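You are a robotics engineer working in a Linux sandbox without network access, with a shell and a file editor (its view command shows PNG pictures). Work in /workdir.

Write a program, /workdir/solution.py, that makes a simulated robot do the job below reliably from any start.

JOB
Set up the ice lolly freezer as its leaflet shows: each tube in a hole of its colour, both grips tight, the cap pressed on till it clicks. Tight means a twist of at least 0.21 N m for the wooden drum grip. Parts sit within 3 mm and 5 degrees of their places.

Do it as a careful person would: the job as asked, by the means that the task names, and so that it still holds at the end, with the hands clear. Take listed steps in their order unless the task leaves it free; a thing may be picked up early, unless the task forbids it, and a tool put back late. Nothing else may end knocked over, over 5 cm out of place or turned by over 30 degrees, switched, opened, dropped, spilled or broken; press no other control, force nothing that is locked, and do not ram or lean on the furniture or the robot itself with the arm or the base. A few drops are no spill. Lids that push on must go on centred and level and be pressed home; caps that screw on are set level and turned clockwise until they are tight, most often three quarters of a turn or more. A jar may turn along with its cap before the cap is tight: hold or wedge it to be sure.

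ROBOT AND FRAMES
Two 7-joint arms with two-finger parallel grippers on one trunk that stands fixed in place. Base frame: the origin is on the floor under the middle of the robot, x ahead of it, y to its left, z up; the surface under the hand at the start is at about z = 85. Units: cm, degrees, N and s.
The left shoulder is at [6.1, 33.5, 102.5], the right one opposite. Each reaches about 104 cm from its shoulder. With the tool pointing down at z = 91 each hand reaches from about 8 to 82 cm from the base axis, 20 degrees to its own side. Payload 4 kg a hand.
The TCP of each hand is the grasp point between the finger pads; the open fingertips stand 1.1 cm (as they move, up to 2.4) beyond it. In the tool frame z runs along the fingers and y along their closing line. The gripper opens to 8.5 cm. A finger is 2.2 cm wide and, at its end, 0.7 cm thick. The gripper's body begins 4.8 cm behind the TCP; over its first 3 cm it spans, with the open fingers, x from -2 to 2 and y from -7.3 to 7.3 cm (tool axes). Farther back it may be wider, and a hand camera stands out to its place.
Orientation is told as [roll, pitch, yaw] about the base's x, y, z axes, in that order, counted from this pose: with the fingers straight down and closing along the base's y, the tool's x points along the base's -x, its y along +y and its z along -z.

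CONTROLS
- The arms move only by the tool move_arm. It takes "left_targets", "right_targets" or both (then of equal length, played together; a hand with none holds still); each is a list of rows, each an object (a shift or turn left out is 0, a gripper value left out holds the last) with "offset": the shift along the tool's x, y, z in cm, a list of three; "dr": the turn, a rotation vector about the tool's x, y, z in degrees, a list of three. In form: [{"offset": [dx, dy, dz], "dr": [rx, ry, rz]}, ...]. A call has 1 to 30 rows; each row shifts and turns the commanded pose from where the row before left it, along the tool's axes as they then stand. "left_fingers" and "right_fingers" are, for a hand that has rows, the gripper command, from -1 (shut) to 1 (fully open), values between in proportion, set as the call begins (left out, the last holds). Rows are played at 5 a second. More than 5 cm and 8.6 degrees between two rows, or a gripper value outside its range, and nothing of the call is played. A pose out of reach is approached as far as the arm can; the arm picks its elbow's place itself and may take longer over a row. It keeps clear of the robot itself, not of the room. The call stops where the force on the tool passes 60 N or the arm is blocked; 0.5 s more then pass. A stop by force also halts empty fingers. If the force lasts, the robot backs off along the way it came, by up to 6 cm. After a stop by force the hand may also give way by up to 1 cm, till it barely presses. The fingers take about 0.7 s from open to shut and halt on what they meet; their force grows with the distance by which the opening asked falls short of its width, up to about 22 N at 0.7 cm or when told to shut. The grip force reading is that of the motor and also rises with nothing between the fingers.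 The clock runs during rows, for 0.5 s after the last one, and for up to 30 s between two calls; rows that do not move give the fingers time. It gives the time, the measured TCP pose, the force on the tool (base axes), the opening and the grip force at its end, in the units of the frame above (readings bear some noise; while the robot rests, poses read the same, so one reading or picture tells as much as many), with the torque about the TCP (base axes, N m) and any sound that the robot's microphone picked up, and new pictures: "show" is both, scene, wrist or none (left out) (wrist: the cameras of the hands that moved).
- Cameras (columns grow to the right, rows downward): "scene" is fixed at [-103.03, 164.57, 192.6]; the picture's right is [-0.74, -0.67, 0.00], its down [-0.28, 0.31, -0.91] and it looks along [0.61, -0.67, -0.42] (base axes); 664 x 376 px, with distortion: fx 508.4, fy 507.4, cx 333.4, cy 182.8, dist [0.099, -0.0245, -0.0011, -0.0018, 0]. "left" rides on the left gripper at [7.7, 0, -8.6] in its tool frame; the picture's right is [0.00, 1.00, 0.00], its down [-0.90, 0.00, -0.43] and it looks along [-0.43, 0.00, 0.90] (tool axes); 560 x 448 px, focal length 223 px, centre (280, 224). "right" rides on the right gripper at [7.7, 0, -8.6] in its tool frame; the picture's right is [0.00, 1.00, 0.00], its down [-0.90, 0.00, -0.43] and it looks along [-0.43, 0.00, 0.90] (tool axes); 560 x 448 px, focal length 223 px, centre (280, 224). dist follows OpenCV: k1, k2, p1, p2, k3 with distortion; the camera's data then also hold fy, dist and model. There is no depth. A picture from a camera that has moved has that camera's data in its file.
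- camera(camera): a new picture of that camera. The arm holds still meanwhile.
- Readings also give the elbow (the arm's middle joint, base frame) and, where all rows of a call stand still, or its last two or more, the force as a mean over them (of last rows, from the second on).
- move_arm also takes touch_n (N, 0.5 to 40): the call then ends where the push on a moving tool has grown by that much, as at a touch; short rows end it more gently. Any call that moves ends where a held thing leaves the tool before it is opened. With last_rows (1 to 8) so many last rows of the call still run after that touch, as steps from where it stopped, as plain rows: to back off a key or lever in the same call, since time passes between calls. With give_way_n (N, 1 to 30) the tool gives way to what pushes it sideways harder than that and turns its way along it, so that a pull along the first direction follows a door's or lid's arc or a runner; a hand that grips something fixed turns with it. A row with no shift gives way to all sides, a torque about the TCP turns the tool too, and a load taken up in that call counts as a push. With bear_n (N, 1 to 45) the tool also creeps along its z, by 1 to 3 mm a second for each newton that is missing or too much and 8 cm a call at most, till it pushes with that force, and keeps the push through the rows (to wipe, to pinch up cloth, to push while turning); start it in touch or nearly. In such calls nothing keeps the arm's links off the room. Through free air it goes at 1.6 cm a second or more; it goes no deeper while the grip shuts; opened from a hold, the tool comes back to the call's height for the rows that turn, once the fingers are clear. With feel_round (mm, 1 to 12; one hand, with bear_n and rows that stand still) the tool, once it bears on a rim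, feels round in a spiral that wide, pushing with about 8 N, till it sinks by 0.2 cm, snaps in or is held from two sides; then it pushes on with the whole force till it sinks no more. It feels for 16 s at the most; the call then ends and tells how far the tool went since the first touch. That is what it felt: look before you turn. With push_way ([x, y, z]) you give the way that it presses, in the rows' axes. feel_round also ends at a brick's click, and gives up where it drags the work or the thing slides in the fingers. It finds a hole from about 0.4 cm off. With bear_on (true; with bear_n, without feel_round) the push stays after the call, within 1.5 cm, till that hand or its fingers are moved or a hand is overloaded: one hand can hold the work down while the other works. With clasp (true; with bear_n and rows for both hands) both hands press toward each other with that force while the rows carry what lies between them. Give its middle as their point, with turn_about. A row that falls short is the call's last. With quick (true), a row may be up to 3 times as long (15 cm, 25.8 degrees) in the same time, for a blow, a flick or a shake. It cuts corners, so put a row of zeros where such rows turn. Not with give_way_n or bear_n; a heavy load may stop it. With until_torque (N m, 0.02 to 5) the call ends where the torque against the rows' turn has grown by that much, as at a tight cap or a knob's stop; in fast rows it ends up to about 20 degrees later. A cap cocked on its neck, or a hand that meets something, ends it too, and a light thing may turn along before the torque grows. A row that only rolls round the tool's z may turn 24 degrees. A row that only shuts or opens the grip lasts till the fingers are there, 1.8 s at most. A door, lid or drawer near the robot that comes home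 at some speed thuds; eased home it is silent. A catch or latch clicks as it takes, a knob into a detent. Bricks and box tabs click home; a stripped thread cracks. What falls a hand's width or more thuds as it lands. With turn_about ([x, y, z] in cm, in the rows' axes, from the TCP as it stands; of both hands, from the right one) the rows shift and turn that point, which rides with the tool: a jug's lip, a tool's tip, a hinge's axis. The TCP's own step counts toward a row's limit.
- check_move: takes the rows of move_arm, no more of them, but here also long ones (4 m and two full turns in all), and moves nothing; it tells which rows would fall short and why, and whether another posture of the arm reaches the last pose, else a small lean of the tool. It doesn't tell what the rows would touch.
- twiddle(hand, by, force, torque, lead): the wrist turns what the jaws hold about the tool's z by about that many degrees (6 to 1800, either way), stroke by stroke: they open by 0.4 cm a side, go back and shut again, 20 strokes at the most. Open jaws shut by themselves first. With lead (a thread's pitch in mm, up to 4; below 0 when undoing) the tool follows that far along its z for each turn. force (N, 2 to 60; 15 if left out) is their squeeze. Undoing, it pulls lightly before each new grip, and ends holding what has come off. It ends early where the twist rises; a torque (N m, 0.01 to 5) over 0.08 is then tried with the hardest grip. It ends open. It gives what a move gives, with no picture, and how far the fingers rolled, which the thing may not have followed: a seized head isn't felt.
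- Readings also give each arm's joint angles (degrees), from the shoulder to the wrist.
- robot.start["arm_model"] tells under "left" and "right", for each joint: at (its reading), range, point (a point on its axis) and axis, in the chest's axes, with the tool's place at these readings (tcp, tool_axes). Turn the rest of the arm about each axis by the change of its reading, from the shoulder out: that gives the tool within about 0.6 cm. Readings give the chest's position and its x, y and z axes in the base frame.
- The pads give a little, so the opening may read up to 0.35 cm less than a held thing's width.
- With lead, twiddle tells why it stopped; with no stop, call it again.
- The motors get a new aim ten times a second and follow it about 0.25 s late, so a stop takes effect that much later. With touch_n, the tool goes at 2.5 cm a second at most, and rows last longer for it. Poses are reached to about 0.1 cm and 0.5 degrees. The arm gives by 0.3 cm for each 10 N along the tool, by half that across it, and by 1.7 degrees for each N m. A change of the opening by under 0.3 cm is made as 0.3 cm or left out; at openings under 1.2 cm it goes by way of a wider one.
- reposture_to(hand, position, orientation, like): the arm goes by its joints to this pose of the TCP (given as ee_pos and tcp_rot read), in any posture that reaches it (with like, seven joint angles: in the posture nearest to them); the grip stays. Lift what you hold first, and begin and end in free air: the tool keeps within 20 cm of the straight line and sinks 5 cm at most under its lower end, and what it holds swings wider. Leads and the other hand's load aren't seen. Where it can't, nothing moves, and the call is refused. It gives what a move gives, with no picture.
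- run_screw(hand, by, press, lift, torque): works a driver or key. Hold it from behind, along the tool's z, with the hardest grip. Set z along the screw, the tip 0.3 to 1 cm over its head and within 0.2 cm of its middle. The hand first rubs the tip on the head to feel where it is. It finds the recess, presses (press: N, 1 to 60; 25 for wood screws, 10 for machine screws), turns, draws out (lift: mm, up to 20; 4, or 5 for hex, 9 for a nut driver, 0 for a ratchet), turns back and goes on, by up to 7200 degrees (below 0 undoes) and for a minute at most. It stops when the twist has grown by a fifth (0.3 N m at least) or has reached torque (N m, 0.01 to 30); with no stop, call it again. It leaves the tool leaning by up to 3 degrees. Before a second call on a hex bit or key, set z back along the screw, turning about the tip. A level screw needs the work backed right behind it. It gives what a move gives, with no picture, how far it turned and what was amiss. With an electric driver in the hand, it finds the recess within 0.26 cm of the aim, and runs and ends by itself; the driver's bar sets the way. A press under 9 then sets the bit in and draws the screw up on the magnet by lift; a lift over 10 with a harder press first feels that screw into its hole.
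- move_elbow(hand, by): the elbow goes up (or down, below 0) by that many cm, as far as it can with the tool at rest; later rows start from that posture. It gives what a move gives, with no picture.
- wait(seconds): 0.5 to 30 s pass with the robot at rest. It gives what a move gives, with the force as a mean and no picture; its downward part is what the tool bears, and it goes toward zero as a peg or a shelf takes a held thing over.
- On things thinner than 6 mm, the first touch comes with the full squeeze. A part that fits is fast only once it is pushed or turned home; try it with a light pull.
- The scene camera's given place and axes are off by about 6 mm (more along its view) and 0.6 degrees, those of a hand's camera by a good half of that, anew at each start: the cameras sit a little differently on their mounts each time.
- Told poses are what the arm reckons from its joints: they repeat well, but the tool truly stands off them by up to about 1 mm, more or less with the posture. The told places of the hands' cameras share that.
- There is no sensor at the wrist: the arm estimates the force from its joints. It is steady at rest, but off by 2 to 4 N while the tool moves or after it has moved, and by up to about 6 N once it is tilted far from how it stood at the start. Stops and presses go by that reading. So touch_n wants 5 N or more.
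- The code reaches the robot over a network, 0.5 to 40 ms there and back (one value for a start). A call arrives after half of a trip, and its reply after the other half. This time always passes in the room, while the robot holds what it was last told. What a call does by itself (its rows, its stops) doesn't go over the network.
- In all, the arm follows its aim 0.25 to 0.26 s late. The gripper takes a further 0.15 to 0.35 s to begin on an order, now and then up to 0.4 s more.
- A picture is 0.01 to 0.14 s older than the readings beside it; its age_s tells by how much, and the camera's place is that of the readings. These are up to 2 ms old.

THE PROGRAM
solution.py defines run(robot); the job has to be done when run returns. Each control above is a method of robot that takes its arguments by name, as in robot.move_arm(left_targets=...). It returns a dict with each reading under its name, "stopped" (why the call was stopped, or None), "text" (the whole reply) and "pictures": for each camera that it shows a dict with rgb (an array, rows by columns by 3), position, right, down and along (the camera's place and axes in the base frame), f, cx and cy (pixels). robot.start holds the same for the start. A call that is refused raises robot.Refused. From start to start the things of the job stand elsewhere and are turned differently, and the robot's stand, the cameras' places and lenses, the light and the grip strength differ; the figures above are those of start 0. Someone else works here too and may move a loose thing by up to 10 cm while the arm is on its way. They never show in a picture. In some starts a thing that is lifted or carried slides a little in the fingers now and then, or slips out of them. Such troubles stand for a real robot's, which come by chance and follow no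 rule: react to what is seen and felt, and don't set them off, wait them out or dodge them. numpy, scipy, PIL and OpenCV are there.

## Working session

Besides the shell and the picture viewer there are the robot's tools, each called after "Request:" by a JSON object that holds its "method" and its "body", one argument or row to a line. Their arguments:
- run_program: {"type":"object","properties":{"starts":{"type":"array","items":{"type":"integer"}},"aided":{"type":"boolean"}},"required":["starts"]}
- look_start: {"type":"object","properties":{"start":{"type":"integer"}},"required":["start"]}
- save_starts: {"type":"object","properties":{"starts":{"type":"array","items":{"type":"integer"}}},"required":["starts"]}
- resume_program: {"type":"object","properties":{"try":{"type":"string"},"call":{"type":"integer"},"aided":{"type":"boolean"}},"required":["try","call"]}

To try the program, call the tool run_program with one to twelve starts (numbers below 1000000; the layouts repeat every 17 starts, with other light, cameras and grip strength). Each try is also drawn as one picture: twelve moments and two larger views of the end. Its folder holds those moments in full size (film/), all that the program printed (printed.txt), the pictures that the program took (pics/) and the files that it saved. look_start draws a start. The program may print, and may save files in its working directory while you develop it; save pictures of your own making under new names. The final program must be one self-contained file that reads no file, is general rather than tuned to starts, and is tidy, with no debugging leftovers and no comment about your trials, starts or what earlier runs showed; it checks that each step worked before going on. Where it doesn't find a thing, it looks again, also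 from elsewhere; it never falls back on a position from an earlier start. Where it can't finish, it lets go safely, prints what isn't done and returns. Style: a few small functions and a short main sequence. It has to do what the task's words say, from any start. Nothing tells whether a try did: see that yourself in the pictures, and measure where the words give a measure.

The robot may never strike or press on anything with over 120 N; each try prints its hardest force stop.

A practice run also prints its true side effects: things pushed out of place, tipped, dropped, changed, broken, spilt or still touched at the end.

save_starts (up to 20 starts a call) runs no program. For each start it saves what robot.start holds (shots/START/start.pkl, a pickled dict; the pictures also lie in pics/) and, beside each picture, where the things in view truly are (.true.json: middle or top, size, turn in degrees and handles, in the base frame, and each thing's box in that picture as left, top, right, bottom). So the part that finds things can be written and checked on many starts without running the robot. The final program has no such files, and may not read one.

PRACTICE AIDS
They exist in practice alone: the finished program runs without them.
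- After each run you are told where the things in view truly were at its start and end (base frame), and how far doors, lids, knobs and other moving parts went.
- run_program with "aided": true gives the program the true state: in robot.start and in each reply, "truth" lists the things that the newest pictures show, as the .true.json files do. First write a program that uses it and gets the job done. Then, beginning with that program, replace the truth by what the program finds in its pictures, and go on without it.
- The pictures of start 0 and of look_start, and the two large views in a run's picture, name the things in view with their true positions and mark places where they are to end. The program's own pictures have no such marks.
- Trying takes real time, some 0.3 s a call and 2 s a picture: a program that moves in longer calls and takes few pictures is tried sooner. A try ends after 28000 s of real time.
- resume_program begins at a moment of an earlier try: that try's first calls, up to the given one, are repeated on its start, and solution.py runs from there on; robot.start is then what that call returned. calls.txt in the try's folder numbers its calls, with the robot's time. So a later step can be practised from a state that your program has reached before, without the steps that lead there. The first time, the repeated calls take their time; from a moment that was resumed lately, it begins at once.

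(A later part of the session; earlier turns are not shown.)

Request:
{"method": "run_program", "body": {
  "starts": [0,1,4]
}}

```text
start 0: the program ran to its end; ended at 823 s after 293 calls; force stops 0; side effects: none; picture: runs/015_start0/film.png
truly, at the start (base frame, cm): ice lolly drum middle [34.9, 18.0, 92.9], turned -90.0 degrees; tube plate middle [40.5, 46.0, 86.9], turned -90.0 degrees; red lolly tube middle [23.0, -2.5, 91.3], turned -90.0 degrees; green lolly tube middle [28.0, -2.5, 91.3], turned -90.0 degrees; orange lolly tube middle [33.0, -2.5, 91.3], turned -90.0 degrees; orange lolly tube middle [45.0, -13.3, 91.3], turned -94.0 degrees; green lolly tube middle [25.9, -23.2, 90.5], turned -41.0 degrees; red lolly tube middle [38.0, -4.2, 91.3], turned -137.0 degrees; red lolly tube middle [42.0, -20.3, 91.3], turned -124.0 degrees; green lolly tube middle [23.0, -12.5, 91.3], turned 73.0 degrees; orange lolly tube middle [33.0, -12.5, 91.3], turned -90.0 degrees; orange lolly tube middle [35.2, -27.5, 86.3], turned 179.0 degrees; green lolly tube middle [28.0, -17.5, 91.3], turned -90.0 degrees; red lolly tube middle [23.0, -17.5, 91.3], turned -90.0 degrees; salt basket middle [24.7, 55.9, 89.6], turned -176.0 degrees; yellow stick cup middle [49.2, -18.9, 91.3], turned 37.0 degrees
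truly, at the end (base frame, cm): ice lolly drum middle [34.9, 18.0, 92.9], turned -90.0 degrees; tube plate middle [35.7, 18.0, 99.4], turned 90.0 degrees; red lolly tube middle [23.0, -2.4, 91.3], turned -98.0 degrees; green lolly tube middle [28.0, -2.5, 91.3], turned -90.0 degrees; orange lolly tube middle [33.0, -2.5, 91.3], turned -90.0 degrees; orange lolly tube middle [45.0, -13.3, 91.3], turned -94.0 degrees; green lolly tube middle [25.9, -23.2, 90.5], turned -41.0 degrees; red lolly tube middle [38.0, -4.2, 91.3], turned -137.0 degrees; red lolly tube middle [42.0, -20.3, 91.3], turned -124.0 degrees; green lolly tube middle [23.0, -12.5, 91.3], turned 73.0 degrees; orange lolly tube middle [33.0, -12.5, 91.3], turned -90.0 degrees; orange lolly tube middle [35.2, -27.5, 86.3], turned 179.0 degrees; green lolly tube middle [28.0, -17.5, 91.3], turned -90.0 degrees; red lolly tube middle [23.0, -17.5, 91.3], turned -90.0 degrees; salt basket middle [35.6, 18.1, 98.4], turned -127.0 degrees; yellow stick cup middle [49.2, -18.9, 91.3], turned 37.0 degrees
                                                                                                                                                                                                                                                                                                                                                                                                                                                                                                                                                                                                                                                                                                                                                                                                                                                                                                                                                                                                                                                                                                                                                                                                                                                                                                                                                                     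                                                                                                                                                                                                                                                                                                                                                                                                                                                                                                                                                                                                                                                                                                                                                                                                                                                                                                                                                                                                                                                                                                                                                                                                                    
END 823.0

start 1: the program ran to its end; ended at 163 s after 76 calls; force stops 0; side effects: none; picture: runs/015_start1/film.png
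truly, at the start (base frame, cm): ice lolly drum middle [38.3, 20.5, 92.9], turned 14.0 degrees; tube plate middle [40.3, 50.6, 86.9], turned -89.0 degrees; red lolly tube middle [23.4, 1.8, 91.3], turned -89.0 degrees; green lolly tube middle [28.4, 1.9, 91.3], turned -89.0 degrees; orange lolly tube middle [33.4, 2.0, 91.3], turned -89.0 degrees; orange lolly tube middle [33.5, -3.0, 91.3], turned -89.0 degrees; green lolly tube middle [28.5, -3.1, 91.3], turned -89.0 degrees; red lolly tube middle [49.5, -10.4, 91.3], turned 75.0 degrees; red lolly tube middle [23.6, -8.2, 91.3], turned -89.0 degrees; green lolly tube middle [28.6, -8.1, 91.3], turned -89.0 degrees; orange lolly tube middle [26.9, -23.1, 86.3], turned -10.0 degrees; orange lolly tube middle [33.6, -13.0, 91.3], turned -89.0 degrees; green lolly tube middle [49.6, -15.7, 91.3], turned 168.0 degrees; red lolly tube middle [23.6, -13.2, 91.3], turned -89.0 degrees; salt basket middle [21.4, 67.8, 87.2], turned -6.0 degrees; yellow stick cup middle [41.6, -12.4, 91.3], turned -89.0 degrees
truly, at the end (base frame, cm): ice lolly drum middle [38.3, 20.5, 92.9], turned 14.0 degrees; tube plate middle [38.2, 21.2, 99.4], turned 14.0 degrees; red lolly tube middle [23.4, 1.8, 91.3], turned -89.0 degrees; green lolly tube middle [28.4, 1.9, 91.3], turned -89.0 degrees; orange lolly tube middle [33.4, 2.0, 91.3], turned -89.0 degrees; orange lolly tube middle [33.5, -3.0, 91.3], turned -89.0 degrees; green lolly tube middle [28.5, -3.1, 91.3], turned -89.0 degrees; red lolly tube middle [49.5, -10.4, 91.3], turned 75.0 degrees; red lolly tube middle [23.6, -8.2, 91.3], turned -89.0 degrees; green lolly tube middle [28.6, -8.1, 91.3], turned -89.0 degrees; orange lolly tube middle [26.9, -23.1, 86.3],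 turned -10.0 degrees; orange lolly tube middle [33.6, -13.0, 91.3], turned -89.0 degrees; green lolly tube middle [49.6, -15.7, 91.3], turned 168.0 degrees; red lolly tube middle [23.6, -13.2, 91.3], turned -89.0 degrees; yellow stick cup middle [41.6, -12.4, 91.3], turned -89.0 degrees; wooden drum grip middle [40.9, 1.6, 89.7], turned 91.0 degrees
                                                                                                                                                                                                                                                                                                                                                                                                                                                                                                                                                                                                                                                                                                                                                                                                                                                                                                                                                                                                                                                                                                                                                                                                                                                                                                                                                                                                                                                                                                                                                                                                                                                                                                                                                                                                                                                                                                                                                                                                                                                                                                                               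                                                                                                                                                                                                                                                                                                                                                                                                                                                          
END 163.4

start 4: the program ran to its end; ended at 325 s after 155 calls; force stops 0; side effects: lolly grip0 is still touched; picture: runs/015_start4/film.png
truly, at the start (base frame, cm): ice lolly drum middle [34.9, 18.0, 92.9], turned -90.0 degrees; tube plate middle [40.5, 46.0, 86.9], turned -90.0 degrees; red lolly tube middle [38.4, -20.1, 91.3], turned -170.0 degrees; green lolly tube middle [28.0, -2.5, 91.3], turned -90.0 degrees; orange lolly tube middle [33.0, -2.5, 91.3], turned -90.0 degrees; orange lolly tube middle [33.0, -7.5, 91.3], turned -90.0 degrees; green lolly tube middle [39.3, -7.6, 91.3], turned 80.0 degrees; red lolly tube middle [23.0, -7.5, 91.3], turned -90.0 degrees; red lolly tube middle [23.0, -12.5, 91.3], turned -90.0 degrees; green lolly tube middle [28.0, -12.5, 91.3], turned -90.0 degrees; orange lolly tube middle [33.0, -12.5, 91.3], turned -90.0 degrees; orange lolly tube middle [48.6, -18.1, 91.3], turned 12.0 degrees; green lolly tube middle [30.7, -26.7, 86.3], turned -137.0 degrees; red lolly tube middle [23.0, -17.5, 91.3], turned -90.0 degrees; salt basket middle [23.7, 50.0, 89.6], turned -90.0 degrees; yellow stick cup middle [38.9, -13.9, 91.3], turned -41.0 degrees
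truly, at the end (base frame, cm): ice lolly drum middle [34.9, 18.0, 92.9], turned -90.0 degrees; tube plate middle [35.5, 18.0, 99.4], turned 90.0 degrees; red lolly tube middle [38.4, -20.1, 91.3], turned -170.0 degrees; green lolly tube middle [28.0, -2.5, 91.3], turned -90.0 degrees; orange lolly tube middle [33.0, -2.5, 91.3], turned -90.0 degrees; orange lolly tube middle [33.0, -7.5, 91.3], turned -90.0 degrees; green lolly tube middle [39.3, -7.6, 91.3], turned 80.0 degrees; red lolly tube middle [23.0, -7.5, 91.3], turned -90.0 degrees; red lolly tube middle [23.0, -12.5, 91.3], turned -90.0 degrees; green lolly tube middle [28.0, -12.5, 91.3], turned -90.0 degrees; orange lolly tube middle [33.0, -12.5, 91.3], turned -90.0 degrees; orange lolly tube middle [48.6, -18.1, 91.3], turned 12.0 degrees; green lolly tube middle [30.7, -26.7, 86.3], turned -137.0 degrees; red lolly tube middle [23.0, -17.5, 91.3], turned -90.0 degrees; yellow stick cup middle [38.9, -13.9, 91.3], turned -41.0 degrees; wooden drum grip middle [44.7, -2.9, 99.7], turned -28.0 degrees
                                                                                                                                                                                                                                                                                                                                                                                                                                                                                                                                                                                                                                                                                                                                                                                                                                                                                                                                                                                                                                                                                                                                                                                                                                                                                                                                                                  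                                                                                                                                                                                                                                                                                                                                                                                                                                                                                                                                                                                                                                                                                                                                                                                                                                                                                                                                                                                                                                                                                                                                                                                                                       
END 324.8
```

```bash
cd /workdir; grep -v '^ *$' runs/015_start0/printed.txt | grep -v ' repost ' | cut -c1-190 | sed -n '1,200p'
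```

```text
[1]     l move_a 1 {'left_fingers': 1.0} [ 44.33  12.43 112.14] F [0.1 0.1 0.1] w 8.51 q [ 11  18 -25  72   8  91 145]
[37] survey -> left
        table [0. 0. 0.] ax[0. 0. 1.] s0.00
        cap [25.52 43.86 86.89] ax[0. 0. 1.] s0.75
        basket [25.21 55.93 89.99] ax[0. 0. 1.] s0.55
        drum [36.05 17.98 98.62] ax[0. 0. 1.] s0.72
        plate [41.05 46.   87.42] ax[0. 0. 1.] s0.80 (21.4s)
[62]   fit#0 plate [41.01 46.25 87.48] ax[0. 0. 1.] s0.81 moved [-0.04  0.25  0.06] [ 0.  0. -0.] pics [6]
[67]   fit#1 plate [40.61 46.2  87.55] ax[0. 0. 1.] s0.81 moved [-0.4  -0.05  0.08] [0.  0.  0.1] pics [6, 7]
[72]   fit#2 plate [40.5  46.06 87.16] ax[0. 0. 1.] s0.82 moved [-0.11 -0.13 -0.4 ] [0. 0. 0.] pics [6, 7, 8]
[77]   fit#3 plate [40.5  46.07 87.14] ax[0. 0. 1.] s0.82 moved [-0.    0.01 -0.02] [0.  0.  0.2] pics [6, 7, 8, 9]
[86]   fit#4 plate [40.5  46.07 87.14] ax[0. 0. 1.] s0.84 moved [-0. -0.  0.] [0. 0. 0.] pics [6, 7, 8, 9, 10]
[92]   fit#5 plate [40.5  46.07 87.14] ax[0. 0. 1.] s0.84 moved [ 0.  0. -0.] [0.  0.  0.1] pics [6, 7, 8, 9, 10, 11]
[96]   fit#6 plate [40.5  46.07 87.13] ax[0. 0. 1.] s0.83 moved [-0. -0. -0.] [0. 0. 0.] pics [6, 7, 8, 9, 10, 11, 12]
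[96] calibrate -> [0.16 0.32 0.57] [-0.02 -0.08 -0.54] plate [40.5  46.07 87.13] ax[0. 0. 1.] s0.83 (1.0s)
[116]   fit#7 drum [35.56 18.01 98.2 ] ax[0. 0. 1.] s0.77 moved [-0.49  0.03 -0.42] [0.  0.  0.3] pics [13, 14]
[116] install ======== plate
[116] plan -> left plate [40.5  46.07 87.13] ax[0. 0. 1.] s0.80 lean 0.0 foot [-0.   0.   2.5] spin 0 (0.0s)
[118]     l move_a 1 {'left_fingers': 0.43529411764705883} [ 43.8   14.4  116.63] F [-1.1 -0.7 -0.4] w 6.11 q [ 32  20  -2  62  11 105 148]
[130]   fit#8 plate [40.55 46.08 87.17] ax[0. 0. 1.] s0.78 moved [0.05 0.   0.04] [ 0.  0. -0.] pics [15]
[132]     l move_a 5  [40.55 46.09 92.69] F [-1.   0.   1.7] w 6.11 q [-19  17   2 111  -1  53 -69]
[132]   fit#9 plate [40.57 46.1  87.19] ax[0. 0. 1.] s0.81 moved [0.02 0.02 0.01] [ 0.  0. -0.] pics [15, 16]
[134]     l move_a 8 {'touch_n': 8} [40.59 46.06 88.69] F [1.5 0.4 3.1] w 6.11 q [-21  21   0 114   0  45 -70]
[136]     l move_a 1 {'left_fingers': -1.0} [40.56 46.05 88.68] F [ 1.4 -0.1  4.2] w 5.02 q [-21  21   0 114   0  45 -70]
[138]     l move_a 7  [ 40.54  46.1  101.27] F [-1.5 -2.3 -6.9] w 5.02 q [-20  11   1 101   0  68 -69]
[147] check_hold lean 0.0 foot [0.05 0.   2.49]
[147]   fit#10 plate [ 35.48  17.96 104.36] ax[0. 0. 1.] s0.78 moved [-0.06  0.01  0.03] [ 0.1  0.2 -0. ] pics [17]
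[147]   fit#11 plate [ 35.48  17.96 104.36] ax[0. 0. 1.] s0.78 moved [-0.06  0.01  0.03] [ 0.1  0.2 -0. ] pics [17]
[147]   fit#12 plate [ 35.48  17.96 104.35] ax[0. 0. 1.] s0.78 moved [-0.06  0.01  0.33] [ 0.1  0.2 -0. ] pics [17]
[147] check_hold -> lean 0.1 foot [0.04 0.06 2.46] (0.1s)
[148]     l move_a 3  [ 35.6   18.1  103.32] F [-0.3  0.5 -1.7] w 5.02 q [ 19   5  -8 104   1  71  63]
[151]     l move_a 11 {'touch_n': 6} [ 35.66  18.09 101.79] F [-0.5  1.4 -1. ] w 5.02 q [ 19   6  -8 106   1  68  62]
[152]     l move_a 1 {'touch_n': 6} [ 35.65  18.09 101.61] F [-0.1  0.9 -1. ] w 5.02 q [ 19   6  -8 106   1  68  62]
[154]     l move_a 8 {'touch_n': 6} [ 35.66  18.08 101.18] F [-0.4 -0.6 -1.9] w 5.02 q [ 19   6  -8 107   1  67  62] stopped in row 8 (left hand): the force on the tool changed by as much as
[154] lower -> short 0.17 aside [0.05 0.03] (0.0s)
[155]     l move_a 1 {'left_fingers': 0.4399999999999997} [ 35.66  18.08 101.19] F [-0.4 -0.5  0.4] w 6.17 q [ 19   6  -8 107   1  67  62]
[156]     l move_a 3  [ 35.59  18.06 105.22] F [-0.3  0.4 -1.1] w 6.17 q [ 19   4  -8 102   0  74  63]
[158]     l move_a 2  [ 35.49  17.98 108.02] F [-0.2  0.2 -0.5] w 6.17 q [19  3 -8 97  1 79 62]
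[159]   fit#13 plate [35.63 18.03 99.68] ax[-0. -0.  1.] s0.79 moved [0.07 0.02 0.13] [ 0.  -0.1  0.1] pics [18, 19]
[159] install -> plate [35.63 18.03 99.68] ax[-0. -0.  1.] s0.79 (0.5s)
[168]   fit#14 plate [35.67 18.19 99.72] ax[-0. -0.  1.] s0.72 moved [0.03 0.16 0.05] [-0.   0.  -0.8] pics [20]
[173]   fit#15 plate [35.65 17.86 99.68] ax[-0. -0.  1.] s0.75 moved [-0.01 -0.32 -0.04] [ 0. -0. -0.] pics [20, 21]
[178]   fit#16 plate [35.65 17.88 99.64] ax[-0. -0.  1.] s0.77 moved [ 0.    0.02 -0.04] [0.  0.  0.1] pics [20, 21, 22]
[182]   fit#17 plate [35.63 17.9  99.56] ax[-0. -0.  1.] s0.77 moved [-0.02  0.02 -0.08] [0.  0.  0.1] pics [20, 21, 22, 23]
[192]   fit#18 plate [35.65 17.9  99.56] ax[-0. -0.  1.] s0.76 moved [ 0.01 -0.    0.01] [-0.   0.   0.1] pics [20, 21, 22, 23, 24]
[197]   fit#19 plate [35.65 17.89 99.57] ax[-0. -0.  1.] s0.76 moved [ 0. -0.  0.] [-0. -0.  0.] pics [20, 21, 22, 23, 24, 25]
[201]   fit#20 plate [35.64 17.89 99.58] ax[-0. -0.  1.] s0.76 moved [-0.   -0.    0.01] [ 0.  -0.   0.1] pics [20, 21, 22, 23, 24, 25, 26]
[201] calibrate -> [0.28 0.18 0.25] [-0.06 -0.13 -0.4 ] plate [35.64 17.89 99.58] ax[-0. -0.  1.] s0.76 (1.0s)
[202]     r move_a 1 {'right_fingers': 1.0} [ 34.69  18.4  116.86] F [-0.9  0.7  0.3] w 8.51 q [  48   36   -3   38  -22   99 -104]
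[223] survey -> right
        table [0. 0. 0.] ax[0. 0. 1.] s0.00
        cap [25.52 43.86 86.89] ax[0. 0. 1.] s0.75
        basket [25.21 55.93 89.99] ax[0. 0. 1.] s0.55
        red tube [ 41.95 -20.41  91.3 ] ax[0. 0. 1.] s0.68
        red tube [37.97 -4.31 91.3 ] ax[0. 0. 1.] s0.65
        orange tube [ 35.14 -27.61  86.37] ax[-0.02 -1.    0.04] s0.61
        green tube [ 25.9  -23.31  90.5 ] ax[0. 0. 1.] s0.61
        orange tube [ 44.96 -13.43  91.3 ] ax[0. 0. 1.] s0.59
        green tube [ 27.96 -17.61  91.3 ] ax[0. 0. 1.] s0.57
        green tube [27.97 -2.61 91.3 ] ax[0. 0. 1.] s0.53
        red tube [ 22.96 -17.61  91.3 ] ax[0. 0. 1.] s0.53
        cup [ 49.13 -19.01  89.05] ax[0. 0. 1.] s0.53
        grip [40.46 -9.63 89.78] ax[0. 0. 1.] s0.52
        red tube [22.96 -2.6  91.3 ] ax[0. 0. 1.] s0.51
        green tube [ 23.01 -12.62  91.3 ] ax[0. 0. 1.] s0.50
        orange tube [32.97 -2.62 91.3 ] ax[0. 0. 1.] s0.49
        grip [49.47 -5.73 87.2 ] ax[-0.72 -0.69  0.01] s0.48
        orange tube [ 32.96 -12.61  91.3 ] ax[0. 0. 1.] s0.47
        rack [ 27.97 -10.12  90.4 ] ax[0. 0. 1.] s0.66 (28.8s)
[252]     l move_a 1 {'left_fingers': 1.0} [ 34.97  56.01 120.01] F [ 1.7 -0.1  0.3] w 8.51 q [-37   9   3  69   0 103  39]
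[282] survey -> left
        table [0. 0. 0.] ax[0. 0. 1.] s0.00
        red tube [ 41.95 -20.41  91.3 ] ax[0. 0. 1.] s0.68
        red tube [37.97 -4.31 91.3 ] ax[0. 0. 1.] s0.65
        orange tube [ 35.14 -27.61  86.37] ax[-0.02 -1.    0.04] s0.61
        green tube [ 25.9  -23.31  90.5 ] ax[0. 0. 1.] s0.61
        orange tube [ 44.96 -13.43  91.3 ] ax[0. 0. 1.] s0.59
        green tube [ 27.96 -17.61  91.3 ] ax[0. 0. 1.] s0.57
        green tube [27.97 -2.61 91.3 ] ax[0. 0. 1.] s0.53
        red tube [ 22.96 -17.61  91.3 ] ax[0. 0. 1.] s0.53
        cup [ 49.13 -19.01  89.05] ax[0. 0. 1.] s0.53
        grip [40.46 -9.63 89.78] ax[0. 0. 1.] s0.52
        red tube [22.96 -2.6  91.3 ] ax[0. 0. 1.] s0.51
        green tube [ 23.01 -12.62  91.3 ] ax[0. 0. 1.] s0.50
        orange tube [32.97 -2.62 91.3 ] ax[0. 0. 1.] s0.49
        grip [49.47 -5.73 87.2 ] ax[-0.72 -0.69  0.01] s0.48
        orange tube [ 32.96 -12.61  91.3 ] ax[0. 0. 1.] s0.47
        rack [ 27.97 -10.12  90.4 ] ax[0. 0. 1.] s0.66
        cap [24.88 43.85 86.64] ax[0. 0. 1.] s0.73
        basket [24.61 55.86 89.65] ax[0. 0. 1.] s0.50 (13.4s)
[300]   fit#21 plate [35.78 18.06 99.69] ax[-0. -0.  1.] s0.85 moved [0.15 0.03 0.01] [-0.  0. -0.] pics [39]
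[300]   fit#22 stud [ 35.58  31.08 100.09] ax[-0. -0.  1.] s0.47 moved [-0.1   0.02  0.  ] [0. 0. 0.] pics [39]
[300] sight -> 0.47 [-13.03  -0.1    1.4 ] (0.1s)
[300] install ======== grip
[300] plan -> left grip [40.46 -9.63 89.78] ax[0. 0. 1.] s0.52 lean 0.0 foot [-0.   0.   7.2] spin 150 (0.6s)
[302]     l move_a 1 {'left_fingers': -0.08235294117647063} [ 35.62  23.28 107.46] F [ 0.2 -1.5  0.1] w 3.89 q [  24    0    7  101    0   79 -108]
[308]   fit#23 grip [40.55 -9.5  89.76] ax[0. 0. 1.] s0.38 moved [ 0.1   0.13 -0.01] [ 0.   0.  -1.2] pics [40]
[309]     l move_a 5  [40.57 -9.46 97.  ] F [0.9 1.1 0. ] w 3.89 q [ 50  36  -2  70   1  74 -17]
[310]   fit#24 grip [40.55 -9.52 89.76] ax[0. 0. 1.] s0.33 moved [-0.   -0.02 -0.  ] [0.  0.  1.8] pics [40, 41]
[312]     l move_a 9 {'touch_n': 8} [40.56 -9.5  93.01] F [ 0.4 -1.3  1.1] w 3.89 q [ 50  38  -1  74   1  68 -18]
[314]     l move_a 1 {'left_fingers': -1.0} [40.56 -9.51 93.01] F [ 0.2 -1.2  0.9] w 2.81 q [ 50  38  -1  74   1  68 -18]
[316]     l move_a 7  [ 40.49  -9.46 105.59] F [-0.9 -1.2 -1.2] w 2.81 q [ 50  34  -2  58   1  88 -18]
[324] check_hold lean -0.1 foot [0.01 0.   7.23]
[324]   fit#25 grip [ 35.34  31.   107.14] ax[0.   0.01 1.  ] s0.37 moved [-0.06  0.    0.08] [-0.2  0.  -0.5] pics [42]
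[324]   fit#26 grip [ 35.34  31.   107.14] ax[0.   0.01 1.  ] s0.37 moved [-0.06  0.    0.08] [-0.2  0.  -0.5] pics [42]
[324]   fit#27 grip [ 35.4   31.08 107.28] ax[-0.04 -0.07  1.  ] s0.26 moved [-0.11 -0.12  0.21] [ 0.7 -0.5 -1.1] pics [42]
[324] check_hold -> lean -0.3 foot [0.05 0.04 7.15] (0.1s)
[324]   fit#28 plate [35.73 18.08 99.67] ax[-0. -0.  1.] s0.78 moved [ 0.1   0.06 -0.01] [-0. -0.  0.] pics [42]
[325]     l move_a 3  [ 35.53  31.1  107.76] F [ 1.1 -0.5 -0.6] w 2.81 q [  8  -2   4 103   0  79 115]
[327]     l move_a 6 {'touch_n': 6} [ 35.51  31.07 106.96] F [ 0.8 -0.7 -0.2] w 2.81 q [  8  -2   4 104   0  77 115]
[329]     l move_a 8 {'touch_n': 6} [ 35.52  31.04 106.32] F [-0.3 -0.7  2. ] w 2.81 q [  8  -2   4 105   0  76 115]
[329] lower -> short 0.00 aside [-0.03 -0.06] (0.0s)
[330]     l move_a 1 {'left_fingers': -0.07999999999999996} [ 35.56  31.11 106.19] F [-0.1 -0.2  0.8] w 3.89 q [  8  -2   4 105   0  76 115]
[331]     l move_a 3  [ 35.46  31.12 110.24] F [-0.9  0.1 -0.4] w 3.89 q [  8  -3   4  99   0  84 115]
[333]     l move_a 2  [ 35.45  31.13 113.37] F [ 0.9 -1.  -1.9] w 3.89 q [  8  -3   4  93   0  89 115]
[334]   fit#29 grip [ 35.44  31.05 103.1 ] ax[-0. -0.  1.] s0.40 moved [-0.08 -0.06 -0.04] [-0.  0.  0.] pics [43, 44]
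[334] install -> grip [ 35.44  31.05 103.1 ] ax[-0. -0.  1.] s0.40 (1.1s)
[334]     l move_a 1 {'left_fingers': -0.08235294117647063} [ 35.46  31.13 113.33] F [ 0.9 -1.2 -1.9] w 3.89 q [  8  -3   4  93   0  89 115]
[343]     l move_a 7  [ 35.39  31.04 106.38] F [-1.7  0.3  2.5] w 3.89 q [  4  -2   0 105   0  77  -4]
[406]     l twiddl 0  [ 35.51  31.02 106.15] F [-0.3  0.7  0. ] w 4.16 q [  4  -1   0 105   0  76 156] fingers rolled: 880.0 strokes: 6
[470]     l twiddl 0  [ 35.57  31.09 106.13] F [ 0.3 -0.7 -0.7] w 4.16 q [  1  -1  -2 105   0  76 -41] fingers rolled: 579.0 strokes: 6 stopped: the twist at the wrist rose to the torque ask
[471]     l move_a 4  [ 35.51  31.1  114.12] F [-0.3 -0.4 -1.1] w 4.16 q [  1  -2  -2  92   0  91 -41]
[477]   fit#30 plate [35.61 18.   99.68] ax[-0. -0.  1.] s0.84 moved [-0.02 -0.03  0.01] [ 0.  0. -0.] pics [45]
[477]   fit#31 stud [ 35.61   4.97 100.08] ax[-0. -0.  1.] s0.46 moved [-0.1  -0.03  0.  ] [0. 0. 0.] pics [45]
[477] sight -> 0.46 [13.03 -0.1   1.4 ] (0.1s)
[477] install ======== grip
[477] plan -> right grip [49.47 -5.73 87.2 ] ax[-0.72 -0.69  0.01] s0.48 lean -90.0 foot [2.6 0.  1.3] spin 0 (0.8s)
[484]     r move_a 1 {'right_fingers': -0.12188235294117644} [ 34.99 -55.98 119.99] F [ 1.3 -0.2 -0.3] w 3.73 q [-36   8   4  69   0 102  39]
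[490]   fit#32 grip [49.46 -5.7  87.13] ax[-0.72 -0.69  0.01] s0.49 moved [-0.01  0.03 -0.07] [ 0.2 -0.2 -0.1] pics [46]
[492]     r move_a 5  [50.44 -4.74 92.41] F [-1.   0.4  2.1] w 3.73 q [31 36 -2 80  1 65 10]
[492]   fit#33 grip [49.45 -5.7  87.17] ax[-0.72 -0.69  0.  ] s0.45 moved [-0.01  0.    0.04] [ 0.2 -0.2 -0.1] pics [46, 47]
[494]     r move_a 8 {'touch_n': 8} [50.42 -4.75 88.46] F [-0.2  0.2  2.8] w 3.73 q [31 38 -2 83  1 59 10]
[496]     r move_a 1 {'right_fingers': -1.0} [50.43 -4.75 88.49] F [-0.1  0.4  2.2] w 2.77 q [31 38 -2 83  1 59 10]
[498]     r move_a 7  [ 50.45  -4.7  101.02] F [-0.9 -2.2 -0.9] w 2.77 q [31 32 -2 70  1 78 10]
[504] check_hold lean -89.7 foot [2.61 0.   1.33]
[504]   fit#34 grip [ 38.    -0.22 117.97] ax[-0.    0.71  0.7 ] s0.57 moved [-0.01 -0.2   0.01] [-0.7  0.  -0.1] pics [48]
[504]   fit#35 grip [ 38.    -0.22 117.97] ax[-0.    0.71  0.7 ] s0.57 moved [-0.01 -0.2   0.01] [-0.7  0.  -0.1] pics [48]
[504]   fit#36 grip [ 38.01  -0.09 117.92] ax[-0.01  0.68  0.73] s0.53 moved [ 0.   -0.07  0.12] [-2.4 -0.2  0.2] pics [48]
[504] check_hold -> lean -90.5 foot [2.74 0.01 1.13] (0.1s)
[504] plan -> left grip [ 38.    -0.22 117.97] ax[-0.    0.71  0.7 ] s0.00 lean 0.0 foot [-0.   0.   7.2] spin 90 (0.3s)
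[506]     l move_a 1 {'left_fingers': -0.08235294117647063} [ 34.99  56.07 120.03] F [-0.4 -1.5 -2.1] w 3.83 q [-36   9   4  69   0 103  39]
[510]   fit#37 grip [ 38.01  -0.13 117.86] ax[-0.02  0.7   0.71] s0.45 moved [ 0.02  0.08 -0.11] [ 0.8 -0.6  0.6] pics [49]
[511]     l move_a 5  [ 37.88   4.97 122.99] F [ 0.  -0.8 -2. ] w 3.83 q [ -7   2 -18  88 -43  82  -9]
[512]   fit#38 grip [ 38.04  -0.02 117.99] ax[-0.02  0.7   0.71] s0.39 moved [0.03 0.12 0.12] [ 0.1 -0.1 -0. ] pics [49, 50]
[514]     l move_a 8 {'touch_n': 8} [ 37.98   2.27 120.24] F [-0.4 -0.1 -1.3] w 3.83 q [ -4   3 -21  92 -43  74  -9]
[516]     l move_a 1 {'left_fingers': -1.0} [ 37.98   2.29 120.25] F [-0.5  0.5 -1.4] w 2.77 q [ -4   3 -21  92 -43  74  -9]
[517]     r move_a 1 {'right_fingers': -0.0894117647058823} [ 38.01  -1.91 117.93] F [ 0.4 -2.1  0.8] w 3.93 q [ 19   3   3  96 -46  73 -95]
[518]     r move_a 5  [ 38.    -8.34 124.36] F [-0.3  1.3  1.6] w 3.93 q [ 13   0   9  86 -45  88 -96]
[534] check_hold lean -0.1 foot [0.02 0.   7.21]
[534]   fit#39 grip [ 35.57   5.04 107.08] ax[-0.02 -0.01  1.  ] s0.50 moved [-0.06  0.03  0.03] [ 0.2 -0.9 -0.5] pics [51]
[534]   fit#40 grip [ 35.57   5.04 107.08] ax[-0.02 -0.01  1.  ] s0.50 moved [-0.06  0.03  0.03] [ 0.2 -0.9 -0.5] pics [51]
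[534]   fit#41 grip [ 35.55   5.   107.32] ax[-0.09 -0.03  1.  ] s0.36 moved [-0.29 -0.07  0.26] [ 0.3 -1.4 -0.9] pics [51]
[534] check_hold -> lean 0.8 foot [0.   0.04 7.18] (0.1s)
[534]   fit#42 plate [35.56 18.09 99.68] ax[-0. -0.  1.] s0.75 moved [-0.07  0.06  0.  ] [ 0. -0.  0.] pics [51]
[535]     l move_a 3  [ 35.68   5.05 107.73] F [-0.2 -1.1 -1.1] w 2.77 q [ 41  14  -2  85   0  82 121]
[537]     l move_a 6 {'touch_n': 6} [ 35.63   5.02 106.97] F [-1.  -0.7  0.3] w 2.77 q [ 41  14  -2  86   0  80 121]
[539]     l move_a 8 {'touch_n': 6} [ 35.61   5.03 106.35] F [-1.5  0.   2.5] w 2.77 q [ 41  14  -2  87   0  79 121]
[539] lower -> short -0.01 aside [-0.06 -0.01] (0.0s)
[540]     l move_a 1 {'left_fingers': -0.0894117647058823} [ 35.61   5.03 106.22] F [-1.2 -0.8  0.3] w 3.83 q [ 41  14  -2  87   0  79 121]
[541]     l move_a 3  [ 35.64   5.02 110.32] F [ 1.8 -1.1 -0.6] w 3.83 q [ 41  13  -2  81   0  86 121]
[543]     l move_a 2  [ 35.62   5.04 113.36] F [ 0.3 -0.5 -1.9] w 3.83 q [ 41  13  -2  75   0  92 121]
[544]   fit#43 grip [ 35.55   5.06 103.09] ax[-0. -0.  1.] s0.59 moved [-0.02  0.01 -0.06] [0.  0.  0.2] pics [52, 53]
[544] install -> grip [ 35.55   5.06 103.09] ax[-0. -0.  1.] s0.59 (2.0s)
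[544]     l move_a 1 {'left_fingers': -0.08235294117647063} [ 35.61   5.02 113.41] F [ 0.4 -0.5 -2.4] w 3.83 q [ 41  13  -2  75   0  92 121]
[553]     l move_a 8  [ 35.66   4.97 106.39] F [ 0.6 -2.   1.1] w 3.83 q [43 14  0 87  0 79  2]
[616]     l twiddl 0  [ 35.55   5.06 106.1 ] F [-0.9 -2.4  0. ] w 4.16 q [ 10  18 -45  87  13  79 148] fingers rolled: 880.0 strokes: 6
[693]     l twiddl 0  [ 35.47   5.03 105.83] F [-0.7  0.  -0.6] w 4.16 q [  3  23 -59  87  20  82 117] fingers rolled: 615.0 strokes: 8 stopped: the twist at the wrist rose to the torque ask
[695]     l move_a 5  [ 35.4    5.04 113.84] F [-0.7  0.  -2.9] w 4.16 q [  5  22 -60  73  18  95 120]
[695] install ======== basket
[695] plan -> left basket [24.61 55.86 89.65] ax[0. 0. 1.] s0.50 lean 0.0 foot [-0.    0.    8.85] spin -15 (0.2s)
[696]     l move_a 1 {'left_fingers': 0.15294117647058836} [ 35.4    5.04 113.81] F [-0.7  0.2 -2.9] w 4.95 q [  5  22 -59  73  18  95 120]
[709]   fit#44 basket [24.67 56.02 89.7 ] ax[0. 0. 1.] s0.53 moved [0.06 0.16 0.05] [ 0.   0.  -2.2] pics [54]
[711]     l move_a 5  [24.61 55.97 98.71] F [-0.3  1.3  0.4] w 4.95 q [ -44    2    7  116    0   62 -108]
[712]   fit#45 basket [24.64 56.01 89.71] ax[0. 0. 1.] s0.52 moved [-0.03 -0.01  0.01] [ 0.   0.  -3.6] pics [54, 55]
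[714]     l move_a 8 {'touch_n': 8} [24.63 55.99 94.7 ] F [-0.8  0.5  2.2] w 4.95 q [ -50    6    2  121    0   53 -104]
[716]     l move_a 1 {'left_fingers': -1.0} [24.63 56.   94.69] F [-0.4  0.6  2.2] w 3.89 q [ -50    6    2  121    0   54 -104]
[718]     l move_a 7  [ 24.63  55.96 107.29] F [-0.2 -0.4 -3. ] w 3.89 q [ -49   -2    3  103    0   78 -104]
[734] check_hold lean -0.1 foot [0.01 0.   8.83]
[734]   fit#46 basket [ 35.65  18.04 107.36] ax[0.01 0.01 1.  ] s0.36 moved [ 0.02  0.05 -0.18] [-0.3  0.6  0.1] pics [56]
[734]   fit#47 basket [ 35.65  18.04 107.36] ax[0.01 0.01 1.  ] s0.36 moved [ 0.02  0.05 -0.18] [-0.3  0.6  0.1] pics [56]
[734]   fit#48 basket [ 35.67  18.06 107.28] ax[0.01 0.01 1.  ] s0.37 moved [0.04 0.06 0.04] [-0.5  0.7  0.4] pics [56]
[734] check_hold -> lean -0.8 foot [0.01 0.03 9.01] (0.1s)
[734]   fit#49 plate [35.66 18.08 99.67] ax[-0. -0.  1.] s0.61 moved [ 0.03  0.05 -0.  ] [-0.  0.  0.] pics [56]
[735]     l move_a 3  [ 35.63  18.   110.2 ] F [-0.3 -0.9  0.6] w 3.89 q [ 24   2  -3  94   1  84 122]
[738]     l move_a 10 {'touch_n': 6} [ 35.63  18.   108.71] F [-1.6  0.9  1.2] w 3.89 q [ 24   3  -3  96   1  81 122]
[740]     l move_a 10 {'touch_n': 6} [ 35.59  17.96 104.23] F [-2.  -0.3  1.5] w 3.89 q [ 24   4  -4 103   1  72 122]
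[743]     l move_a 8 {'touch_n': 6} [ 35.57  18.01 103.5 ] F [-1.4 -0.6  2. ] w 3.89 q [ 24   4  -4 104   1  71 122]
[743] lower -> short -0.09 aside [-0.01  0.01] (0.0s)
[744]     l move_a 1 {'left_fingers': 0.1741176470588235} [ 35.56  18.01 103.5 ] F [-1.4 -0.4  0.8] w 5.05 q [ 24   4  -4 104   1  71 122]
[745]     l move_a 2  [ 35.55  18.   107.54] F [-0.9 -1.4 -1. ] w 5.05 q [ 24   3  -4  98   1  78 122]
[746]     l move_a 3  [ 35.55  17.98 112.74] F [ 0.5 -1.  -2.4] w 5.05 q [ 24   2  -4  90   1  88 122]
[747]   fit#50 basket [35.64 18.12 98.21] ax[-0. -0.  1.] s0.38 moved [-0.02  0.04 -0.21] [-0. -0.  0.] pics [57, 58]
[747] install -> basket [35.64 18.12 98.21] ax[-0. -0.  1.] s0.38 (1.0s)
[757]   fit#51 plate [35.71 18.03 99.66] ax[-0. -0.  1.] s0.84 moved [ 0.07  0.   -0.02] [ 0. -0.  0.] pics [59]
[757]   fit#52 basket [35.65 18.02 98.41] ax[-0. -0.  1.] s0.32 moved [-0.07 -0.01  0.  ] [0. 0. 0.] pics [59]
[757] sight -> 0.32 [-0.  -0.  -4.1] (0.1s)
[757] install ======== cap
[757] plan -> left cap [24.88 43.85 86.64] ax[0. 0. 1.] s0.73 lean 0.0 foot [-0.    0.    2.64] spin -30 (0.3s)
[758]     l move_a 1 {'left_fingers': 0.36470588235294144} [ 27.98  17.42 109.71] F [ 0.9 -1.   1.2] w 5.84 q [ 30  -6  -4 102   0  83 -39]
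[767]   fit#53 cap [25.01 43.95 86.55] ax[0. 0. 1.] s0.65 moved [ 0.13  0.1  -0.09] [0.  0.  2.9] pics [60]
```

```bash
cd /workdir && for s in 1 4; do echo == $s; grep -v '^ *$' runs/015_start$s/printed.txt | grep -v ' repost ' | cut -c1-190 | tail -22; done
```

```text
== 1
[163]     l move_a 2  [ 38.06  21.04 107.65] F [ 0.4 -2.1  0.5] w 6.08 q [ 15   5  -5  96   0  79 130]
[163]   fit#13 plate [38.27 21.11 99.62] ax[-0. -0.  1.] s0.79 moved [0.16 0.1  0.42] [ 0.2 -0.  -0.1] pics [18, 19]
^^^
  File "solution.py", line 1091, in run
    persist(bench, fit_plate)
    ~~~~~~~^^^^^^^^^^^^^^^^^^
  File "solution.py", line 1168, in persist
    def persist(bench, step, *a): return step(bench, *a)
                                         ~~~~^^^^^^^^^^^
  File "solution.py", line 1060, in fit_plate
    install(bench, Seat(PLATE, drum, pose(0.35 * UP), 1.8))
    ~~~~~~~^^^^^^^^^^^^^^^^^^^^^^^^^^^^^^^^^^^^^^^^^^^^^^^^
  File "solution.py", line 1146, in g
    try: out = f(*a, **k)
               ~^^^^^^^^^
  File "solution.py", line 995, in install
    bench.placed.append(put(bench, in_hand(bench, bench.loose(seat.kind), seat), seat))
                        ~~~^^^^^^^^^^^^^^^^^^^^^^^^^^^^^^^^^^^^^^^^^^^^^^^^^^^^^^^^^^^
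  File "solution.py", line 990, in put
    raise Trouble(f'the {seat.kind.name} does not sit in its place')
<run_path>.Trouble: the plate does not sit in its place
END 163.4
== 4
[319]     r move_a 5  [45.43 -1.69 92.42] F [-0.9 -0.2  0.7] w 3.72 q [37 33 -2 84  2 64 23]
[319]   fit#24 grip [44.74 -2.94 87.19] ax[-0.45 -0.89  0.01] s0.47 moved [-0.01  0.01  0.04] [ 0.2 -0.1 -0. ] pics [40, 41]
[322]     r move_a 8 {'touch_n': 8} [45.37 -1.71 88.46] F [-0.3  0.2  1. ] w 3.72 q [38 36 -1 88  1 57 24]
[323]     r move_a 1 {'right_fingers': -1.0} [45.39 -1.72 88.56] F [0.6 0.6 1.7] w 2.76 q [37 35 -2 88  1 57 24]
[325]     r move_a 7  [ 45.42  -1.6  101.1 ] F [ 0.5  1.6 -0.2] w 2.76 q [37 28 -2 75  1 77 24]
aced.append(put(bench, in_hand(bench, bench.loose(seat.kind), seat), seat))
                                   ~~~~~~~^^^^^^^^^^^^^^^^^^^^^^^^^^^^^^^^^^^^^
  File "solution.py", line 961, in in_hand
    return hand_over(arm, seat) if arm.by_waist else arm
           ~~~~~~~~~^^^^^^^^^^^
  File "solution.py", line 806, in hand_over
    giver.fly(tools[tools[:, 2, 2].argmin()])
    ~~~~~~~~~^^^^^^^^^^^^^^^^^^^^^^^^^^^^^^^^
  File "solution.py", line 598, in fly
    stopped = self.call('reposture_to', hand=self.side, position=tool[:3, 3].tolist(),
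                        orientation=orientation.tolist(), like=joints.tolist())
  File "solution.py", line 1117, in _call2
    return _call(self, control, **kw)
  File "solution.py", line 516, in call
    raise Trouble(f'{control} was refused: {refusal}') from None
<run_path>.Trouble: reposture_to was refused: it found no way there; nothing moved
END 324.8
```

```bash
cd /workdir && grep -v '^ *$' runs/015_start0/printed.txt | grep -v ' repost ' | cut -c1-220 | sed -n '201,260p' | grep -v '\^\^\|~~'; echo; grep -v '^ *$' runs/015_start1/printed.txt | cut -c1-200 | grep -E 'fit#(7|8|9|1[0-3])|lower|calibrate|touch'; echo; grep -v '^ *$' runs/015_start4/printed.txt | cut -c1-200 | grep -B1 -A1 '^\[325\]'; tail -3 runs/015_start4/calls.txt | cut -c1-500
```

```text
[769]     l move_a 5  [25.03 43.94 92.37] F [ 0.6  0.5 -0.2] w 5.84 q [ -28   -2    2  134    0   47 -120]
[770]   fit#54 cap [25.02 43.99 86.63] ax[0. 0. 1.] s0.66 moved [0.01 0.04 0.08] [ 0.   0.  -4.5] pics [60, 61]
[772]     l move_a 8 {'touch_n': 8} [25.04 43.98 88.35] F [-0.3  1.1  1.4] w 5.84 q [ -28    4    2  139    0   37 -115]
[774]     l move_a 1 {'left_fingers': -1.0} [25.   43.94 88.47] F [-0.7  0.7  0.2] w 4.75 q [ -28    4    2  139    0   37 -115]
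[776]     l move_a 7  [ 24.93  43.94 100.95] F [ 1.4 -1.6 -1.5] w 4.75 q [ -28  -10    2  122    0   68 -116]
[789] check_hold lean 0.1 foot [0.01 0.   2.68]
[789]   fit#55 cap [ 35.58  17.99 106.11] ax[-0.   -0.02  1.  ] s0.64 moved [-0.05 -0.03 -0.04] [ 1.   0.  -0.3] pics [62]
[789]   fit#56 cap [ 35.58  17.99 106.11] ax[-0.   -0.02  1.  ] s0.64 moved [-0.05 -0.03 -0.04] [ 1.   0.  -0.3] pics [62]
[789]   fit#57 cap [ 35.58  18.01 106.04] ax[-0.   -0.07  1.  ] s0.64 moved [-0.04 -0.13  0.18] [-0.2  0.   0.1] pics [62]
[789] check_hold -> lean 1.1 foot [0.02 0.05 2.72] (0.0s)
[789]   fit#58 plate [35.65 18.01 99.67] ax[-0. -0.  1.] s0.55 moved [ 0.02 -0.02 -0.  ] [ 0. -0. -0.] pics [62]
[790]     l move_a 3  [ 35.7   18.07 105.46] F [ 1.1 -0.5  0.4] w 4.75 q [ 23   3  -3 102   0  74  64]
[792]     l move_a 6 {'touch_n': 6} [ 35.69  18.06 104.6 ] F [ 0.9 -0.9  0.2] w 4.75 q [ 23   4  -3 103   0  73  64]
[794]     l move_a 8 {'touch_n': 6} [ 35.71  18.07 103.89] F [ 0.9 -1.1  0.2] w 4.75 q [ 23   4  -3 104   0  71  64]
[794] lower -> short -0.10 aside [ 0.03 -0.01] (0.0s)
[795]     l move_a 1 {'left_fingers': 0.3764705882352941} [ 35.71  18.07 103.89] F [ 1.1 -1.2  0.3] w 5.87 q [ 23   4  -3 104   0  71  64]
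[796]     l move_a 3  [ 35.67  18.07 107.9 ] F [-0.4  0.4 -1.9] w 5.87 q [23  3 -3 98  0 79 64]
[798]     l move_a 2  [ 35.72  18.06 111.02] F [-2.   0.8 -0.3] w 5.87 q [23  2 -3 93 -1 84 64]
[799]   fit#59 cap [ 35.65  17.97 101.86] ax[-0. -0.  1.] s0.77 moved [ 0.01 -0.04 -0.26] [-0. -0. -0.] pics [63, 64]
[799] install -> cap [ 35.65  17.97 101.86] ax[-0. -0.  1.] s0.77 (1.0s)
[804]     l move_a 1 {'left_fingers': -0.6470588235294117} [ 35.67  17.97 110.11] F [-0.1 -0.3  0.1] w 1.49 q [ 21   3  -6  94   0  84 122]
[805]     l move_a 3  [ 35.69  17.97 105.67] F [ 0.9 -0.4  0.1] w 1.49 q [ 21   4  -6 100   0  76 122]
[810]     l move_a 26 {'touch_n': 25} [ 35.75  17.96 105.14] F [ 1.4 -1.6  1.9] w 1.49 q [ 21   4  -6 101   1  74 122] heard: snap stopped in row 19 (left hand): the force on the tool changed by as much as was asked; the
[811]     l move_a 4  [ 35.55  17.96 112.11] F [-0.9  1.1 -1.2] w 1.49 q [ 21   2  -6  90   0  87 123]
[811] install ======== red tube
[811] plan -> left red tube [22.96 -2.6  91.3 ] ax[0. 0. 1.] s0.51 lean 0.0 foot [-0.   0.  11.4] spin 0 (0.2s)
[812]     l move_a 1 {'left_fingers': -0.17647058823529416} [ 35.56  17.96 112.06] F [-1.4  1.  -1.2] w 3.46 q [ 21   2  -6  90   0  87 123]
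[816]   fit#60 red tube [23.09 -2.45 91.27] ax[0. 0. 1.] s0.53 moved [ 0.12  0.15 -0.03] [0.  0.  3.5] pics [65]
[817]     l move_a 5  [ 23.08  -2.39 101.07] F [-0.4 -0.3  0.1] w 3.46 q [ 61  14  -4  97   1  69 112]
[818]   fit#61 red tube [23.12 -2.44 91.22] ax[0. 0. 1.] s0.54 moved [ 0.03  0.01 -0.04] [0.  0.  2.5] pics [65, 66]
[820]     l move_a 9 {'touch_n': 8} [23.09 -2.49 97.08] F [0.  0.1 0.1] w 3.46 q [ 61  16  -4 102   1  62 109]
[822]     l move_a 1 {'left_fingers': -1.0} [23.09 -2.49 97.08] F [-0.6 -0.1  1.6] w 2.38 q [ 61  16  -4 102   1  62 109]
[823]     l move_a 7  [ 23.11  -2.41 105.27] F [-0.9 -1.  -2.1] w 0.0 q [ 63  12  -2  92   1  76 110] stopped in row 5 (left hand): the held thing left the tool; the commanded pose is now the measured one
h.placed.append(put(bench, in_hand(bench, bench.loose(seat.kind), seat), seat))
  File "solution.py", line 960, in in_hand
    arm.slide(lifted)
  File "solution.py", line 612, in slide
    if stopped := self.rows(rows[first:first + 30], **({'touch_n': touch} if touch else {})):
  File "solution.py", line 525, in rows
    return self.call('move_arm', **{self.side + '_targets': rows}, **options)
  File "solution.py", line 1117, in _call2
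    return _call(self, control, **kw)
  File "solution.py", line 521, in call
    raise Trouble(f'the {name} has left the fingers')
<run_path>.Trouble: the red tube has left the fingers
END 823.0

[98] calibrate -> [-0.14 -0.3  -0.41] [-0.09 -0.04  0.64] plate [40.25 50.63 87.09] ax[0. 0. 1.] s0.82 (1.0s)
[114]   fit#7 drum [38.11 21.01 97.85] ax[0. 0. 1.] s0.65 moved [ 0.28 -0.05 -0.08] [ 0.   0.  -0.4] pics [13, 14]
[121]   fit#8 plate [40.15 50.63 87.09] ax[0. 0. 1.] s0.76 moved [-0.1 -0.  -0. ] [ 0.  0. -0.] pics [15]
[124]   fit#9 plate [40.17 50.61 87.12] ax[0. 0. 1.] s0.74 moved [ 0.02 -0.02  0.04] [ 0.  0. -0.] pics [15, 16]
[126]     l move_a 8 {'touch_n': 8} [40.16 50.62 88.56] F [ 0.  -2.3  0.6] w 6.12 q [-27  22   0 112   0  46 -78]
[143]   fit#10 plate [ 38.2   20.96 104.02] ax[-0. -0.  1.] s0.79 moved [ 0.05 -0.05  0.03] [-0.1  0.   0.1] pics [17]
[143]   fit#11 plate [ 38.2   20.96 104.02] ax[-0. -0.  1.] s0.79 moved [ 0.05 -0.05  0.03] [-0.1  0.   0.1] pics [17]
[143]   fit#12 plate [ 38.2   20.97 104.02] ax[-0. -0.  1.] s0.79 moved [-0.04 -0.1   0.32] [-2.   3.5  0.1] pics [17]
[147]     l move_a 11 {'touch_n': 6} [ 38.01  21.06 101.35] F [-0.7 -2.1 -0.4] w 4.96 q [ 16   7  -5 105   1  68 130]
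[148]     l move_a 1 {'touch_n': 6} [ 38.02  21.06 101.23] F [-0.7 -1.8 -0.6] w 4.96 q [ 16   7  -5 105   1  67 130]
[149]     l move_a 8 {'touch_n': 6} [ 38.02  21.05 101.07] F [-0.9 -1.3 -0.4] w 4.96 q [ 16   7  -5 106   1  67 130] stopped in row 6 (left hand): the force on the tool changed by as much as was asked
[149] lower -> short 0.45 aside [-0.02 -0.  ] (0.0s)
[157]     l move_a 2 {'bear_n': 7, 'feel_round': 4} [ 38.17  21.14 100.94] F [-1.3  0.6 -1.1] w 4.92 q [ 15   8  -5 106   0  67 132] the left tool went since the first touch: [0.12, 0.09, -0.13] stopp
[158]     l move_a 5 {'touch_n': 6} [ 38.16  21.14 100.94] F [-1.6  0.8 -1.3] w 4.92 q [ 15   8  -5 106   0  67 132] stopped in row 4 (left hand): the force on the tool changed by as much as was asked
[158] lower -> short 0.32 aside [0.12 0.09] (0.0s)
[163]   fit#13 plate [38.27 21.11 99.62] ax[-0. -0.  1.] s0.79 moved [0.16 0.1  0.42] [ 0.2 -0.  -0.1] pics [18, 19]

[323]     r move_a 1 {'right_fingers': -1.0} [45.39 -1.72 88.56] F [0.6 0.6 1.7] w 2.76 q [37 35 -2 88  1 57 24]
[325]     r move_a 7  [ 45.42  -1.6  101.1 ] F [ 0.5  1.6 -0.2] w 2.76 q [37 28 -2 75  1 77 24]
[325]     r repost 0  [ 45.42  -1.6  101.1 ] F [ 0.5  1.6 -0.2] w 2.76 q [37 28 -2 75  1 77 24]
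aced.append(put(bench, in_hand(bench, bench.loose(seat.kind), seat), seat))
152 321.6 s move_arm
153 322.9 s move_arm
154 324.8 s move_arm
```

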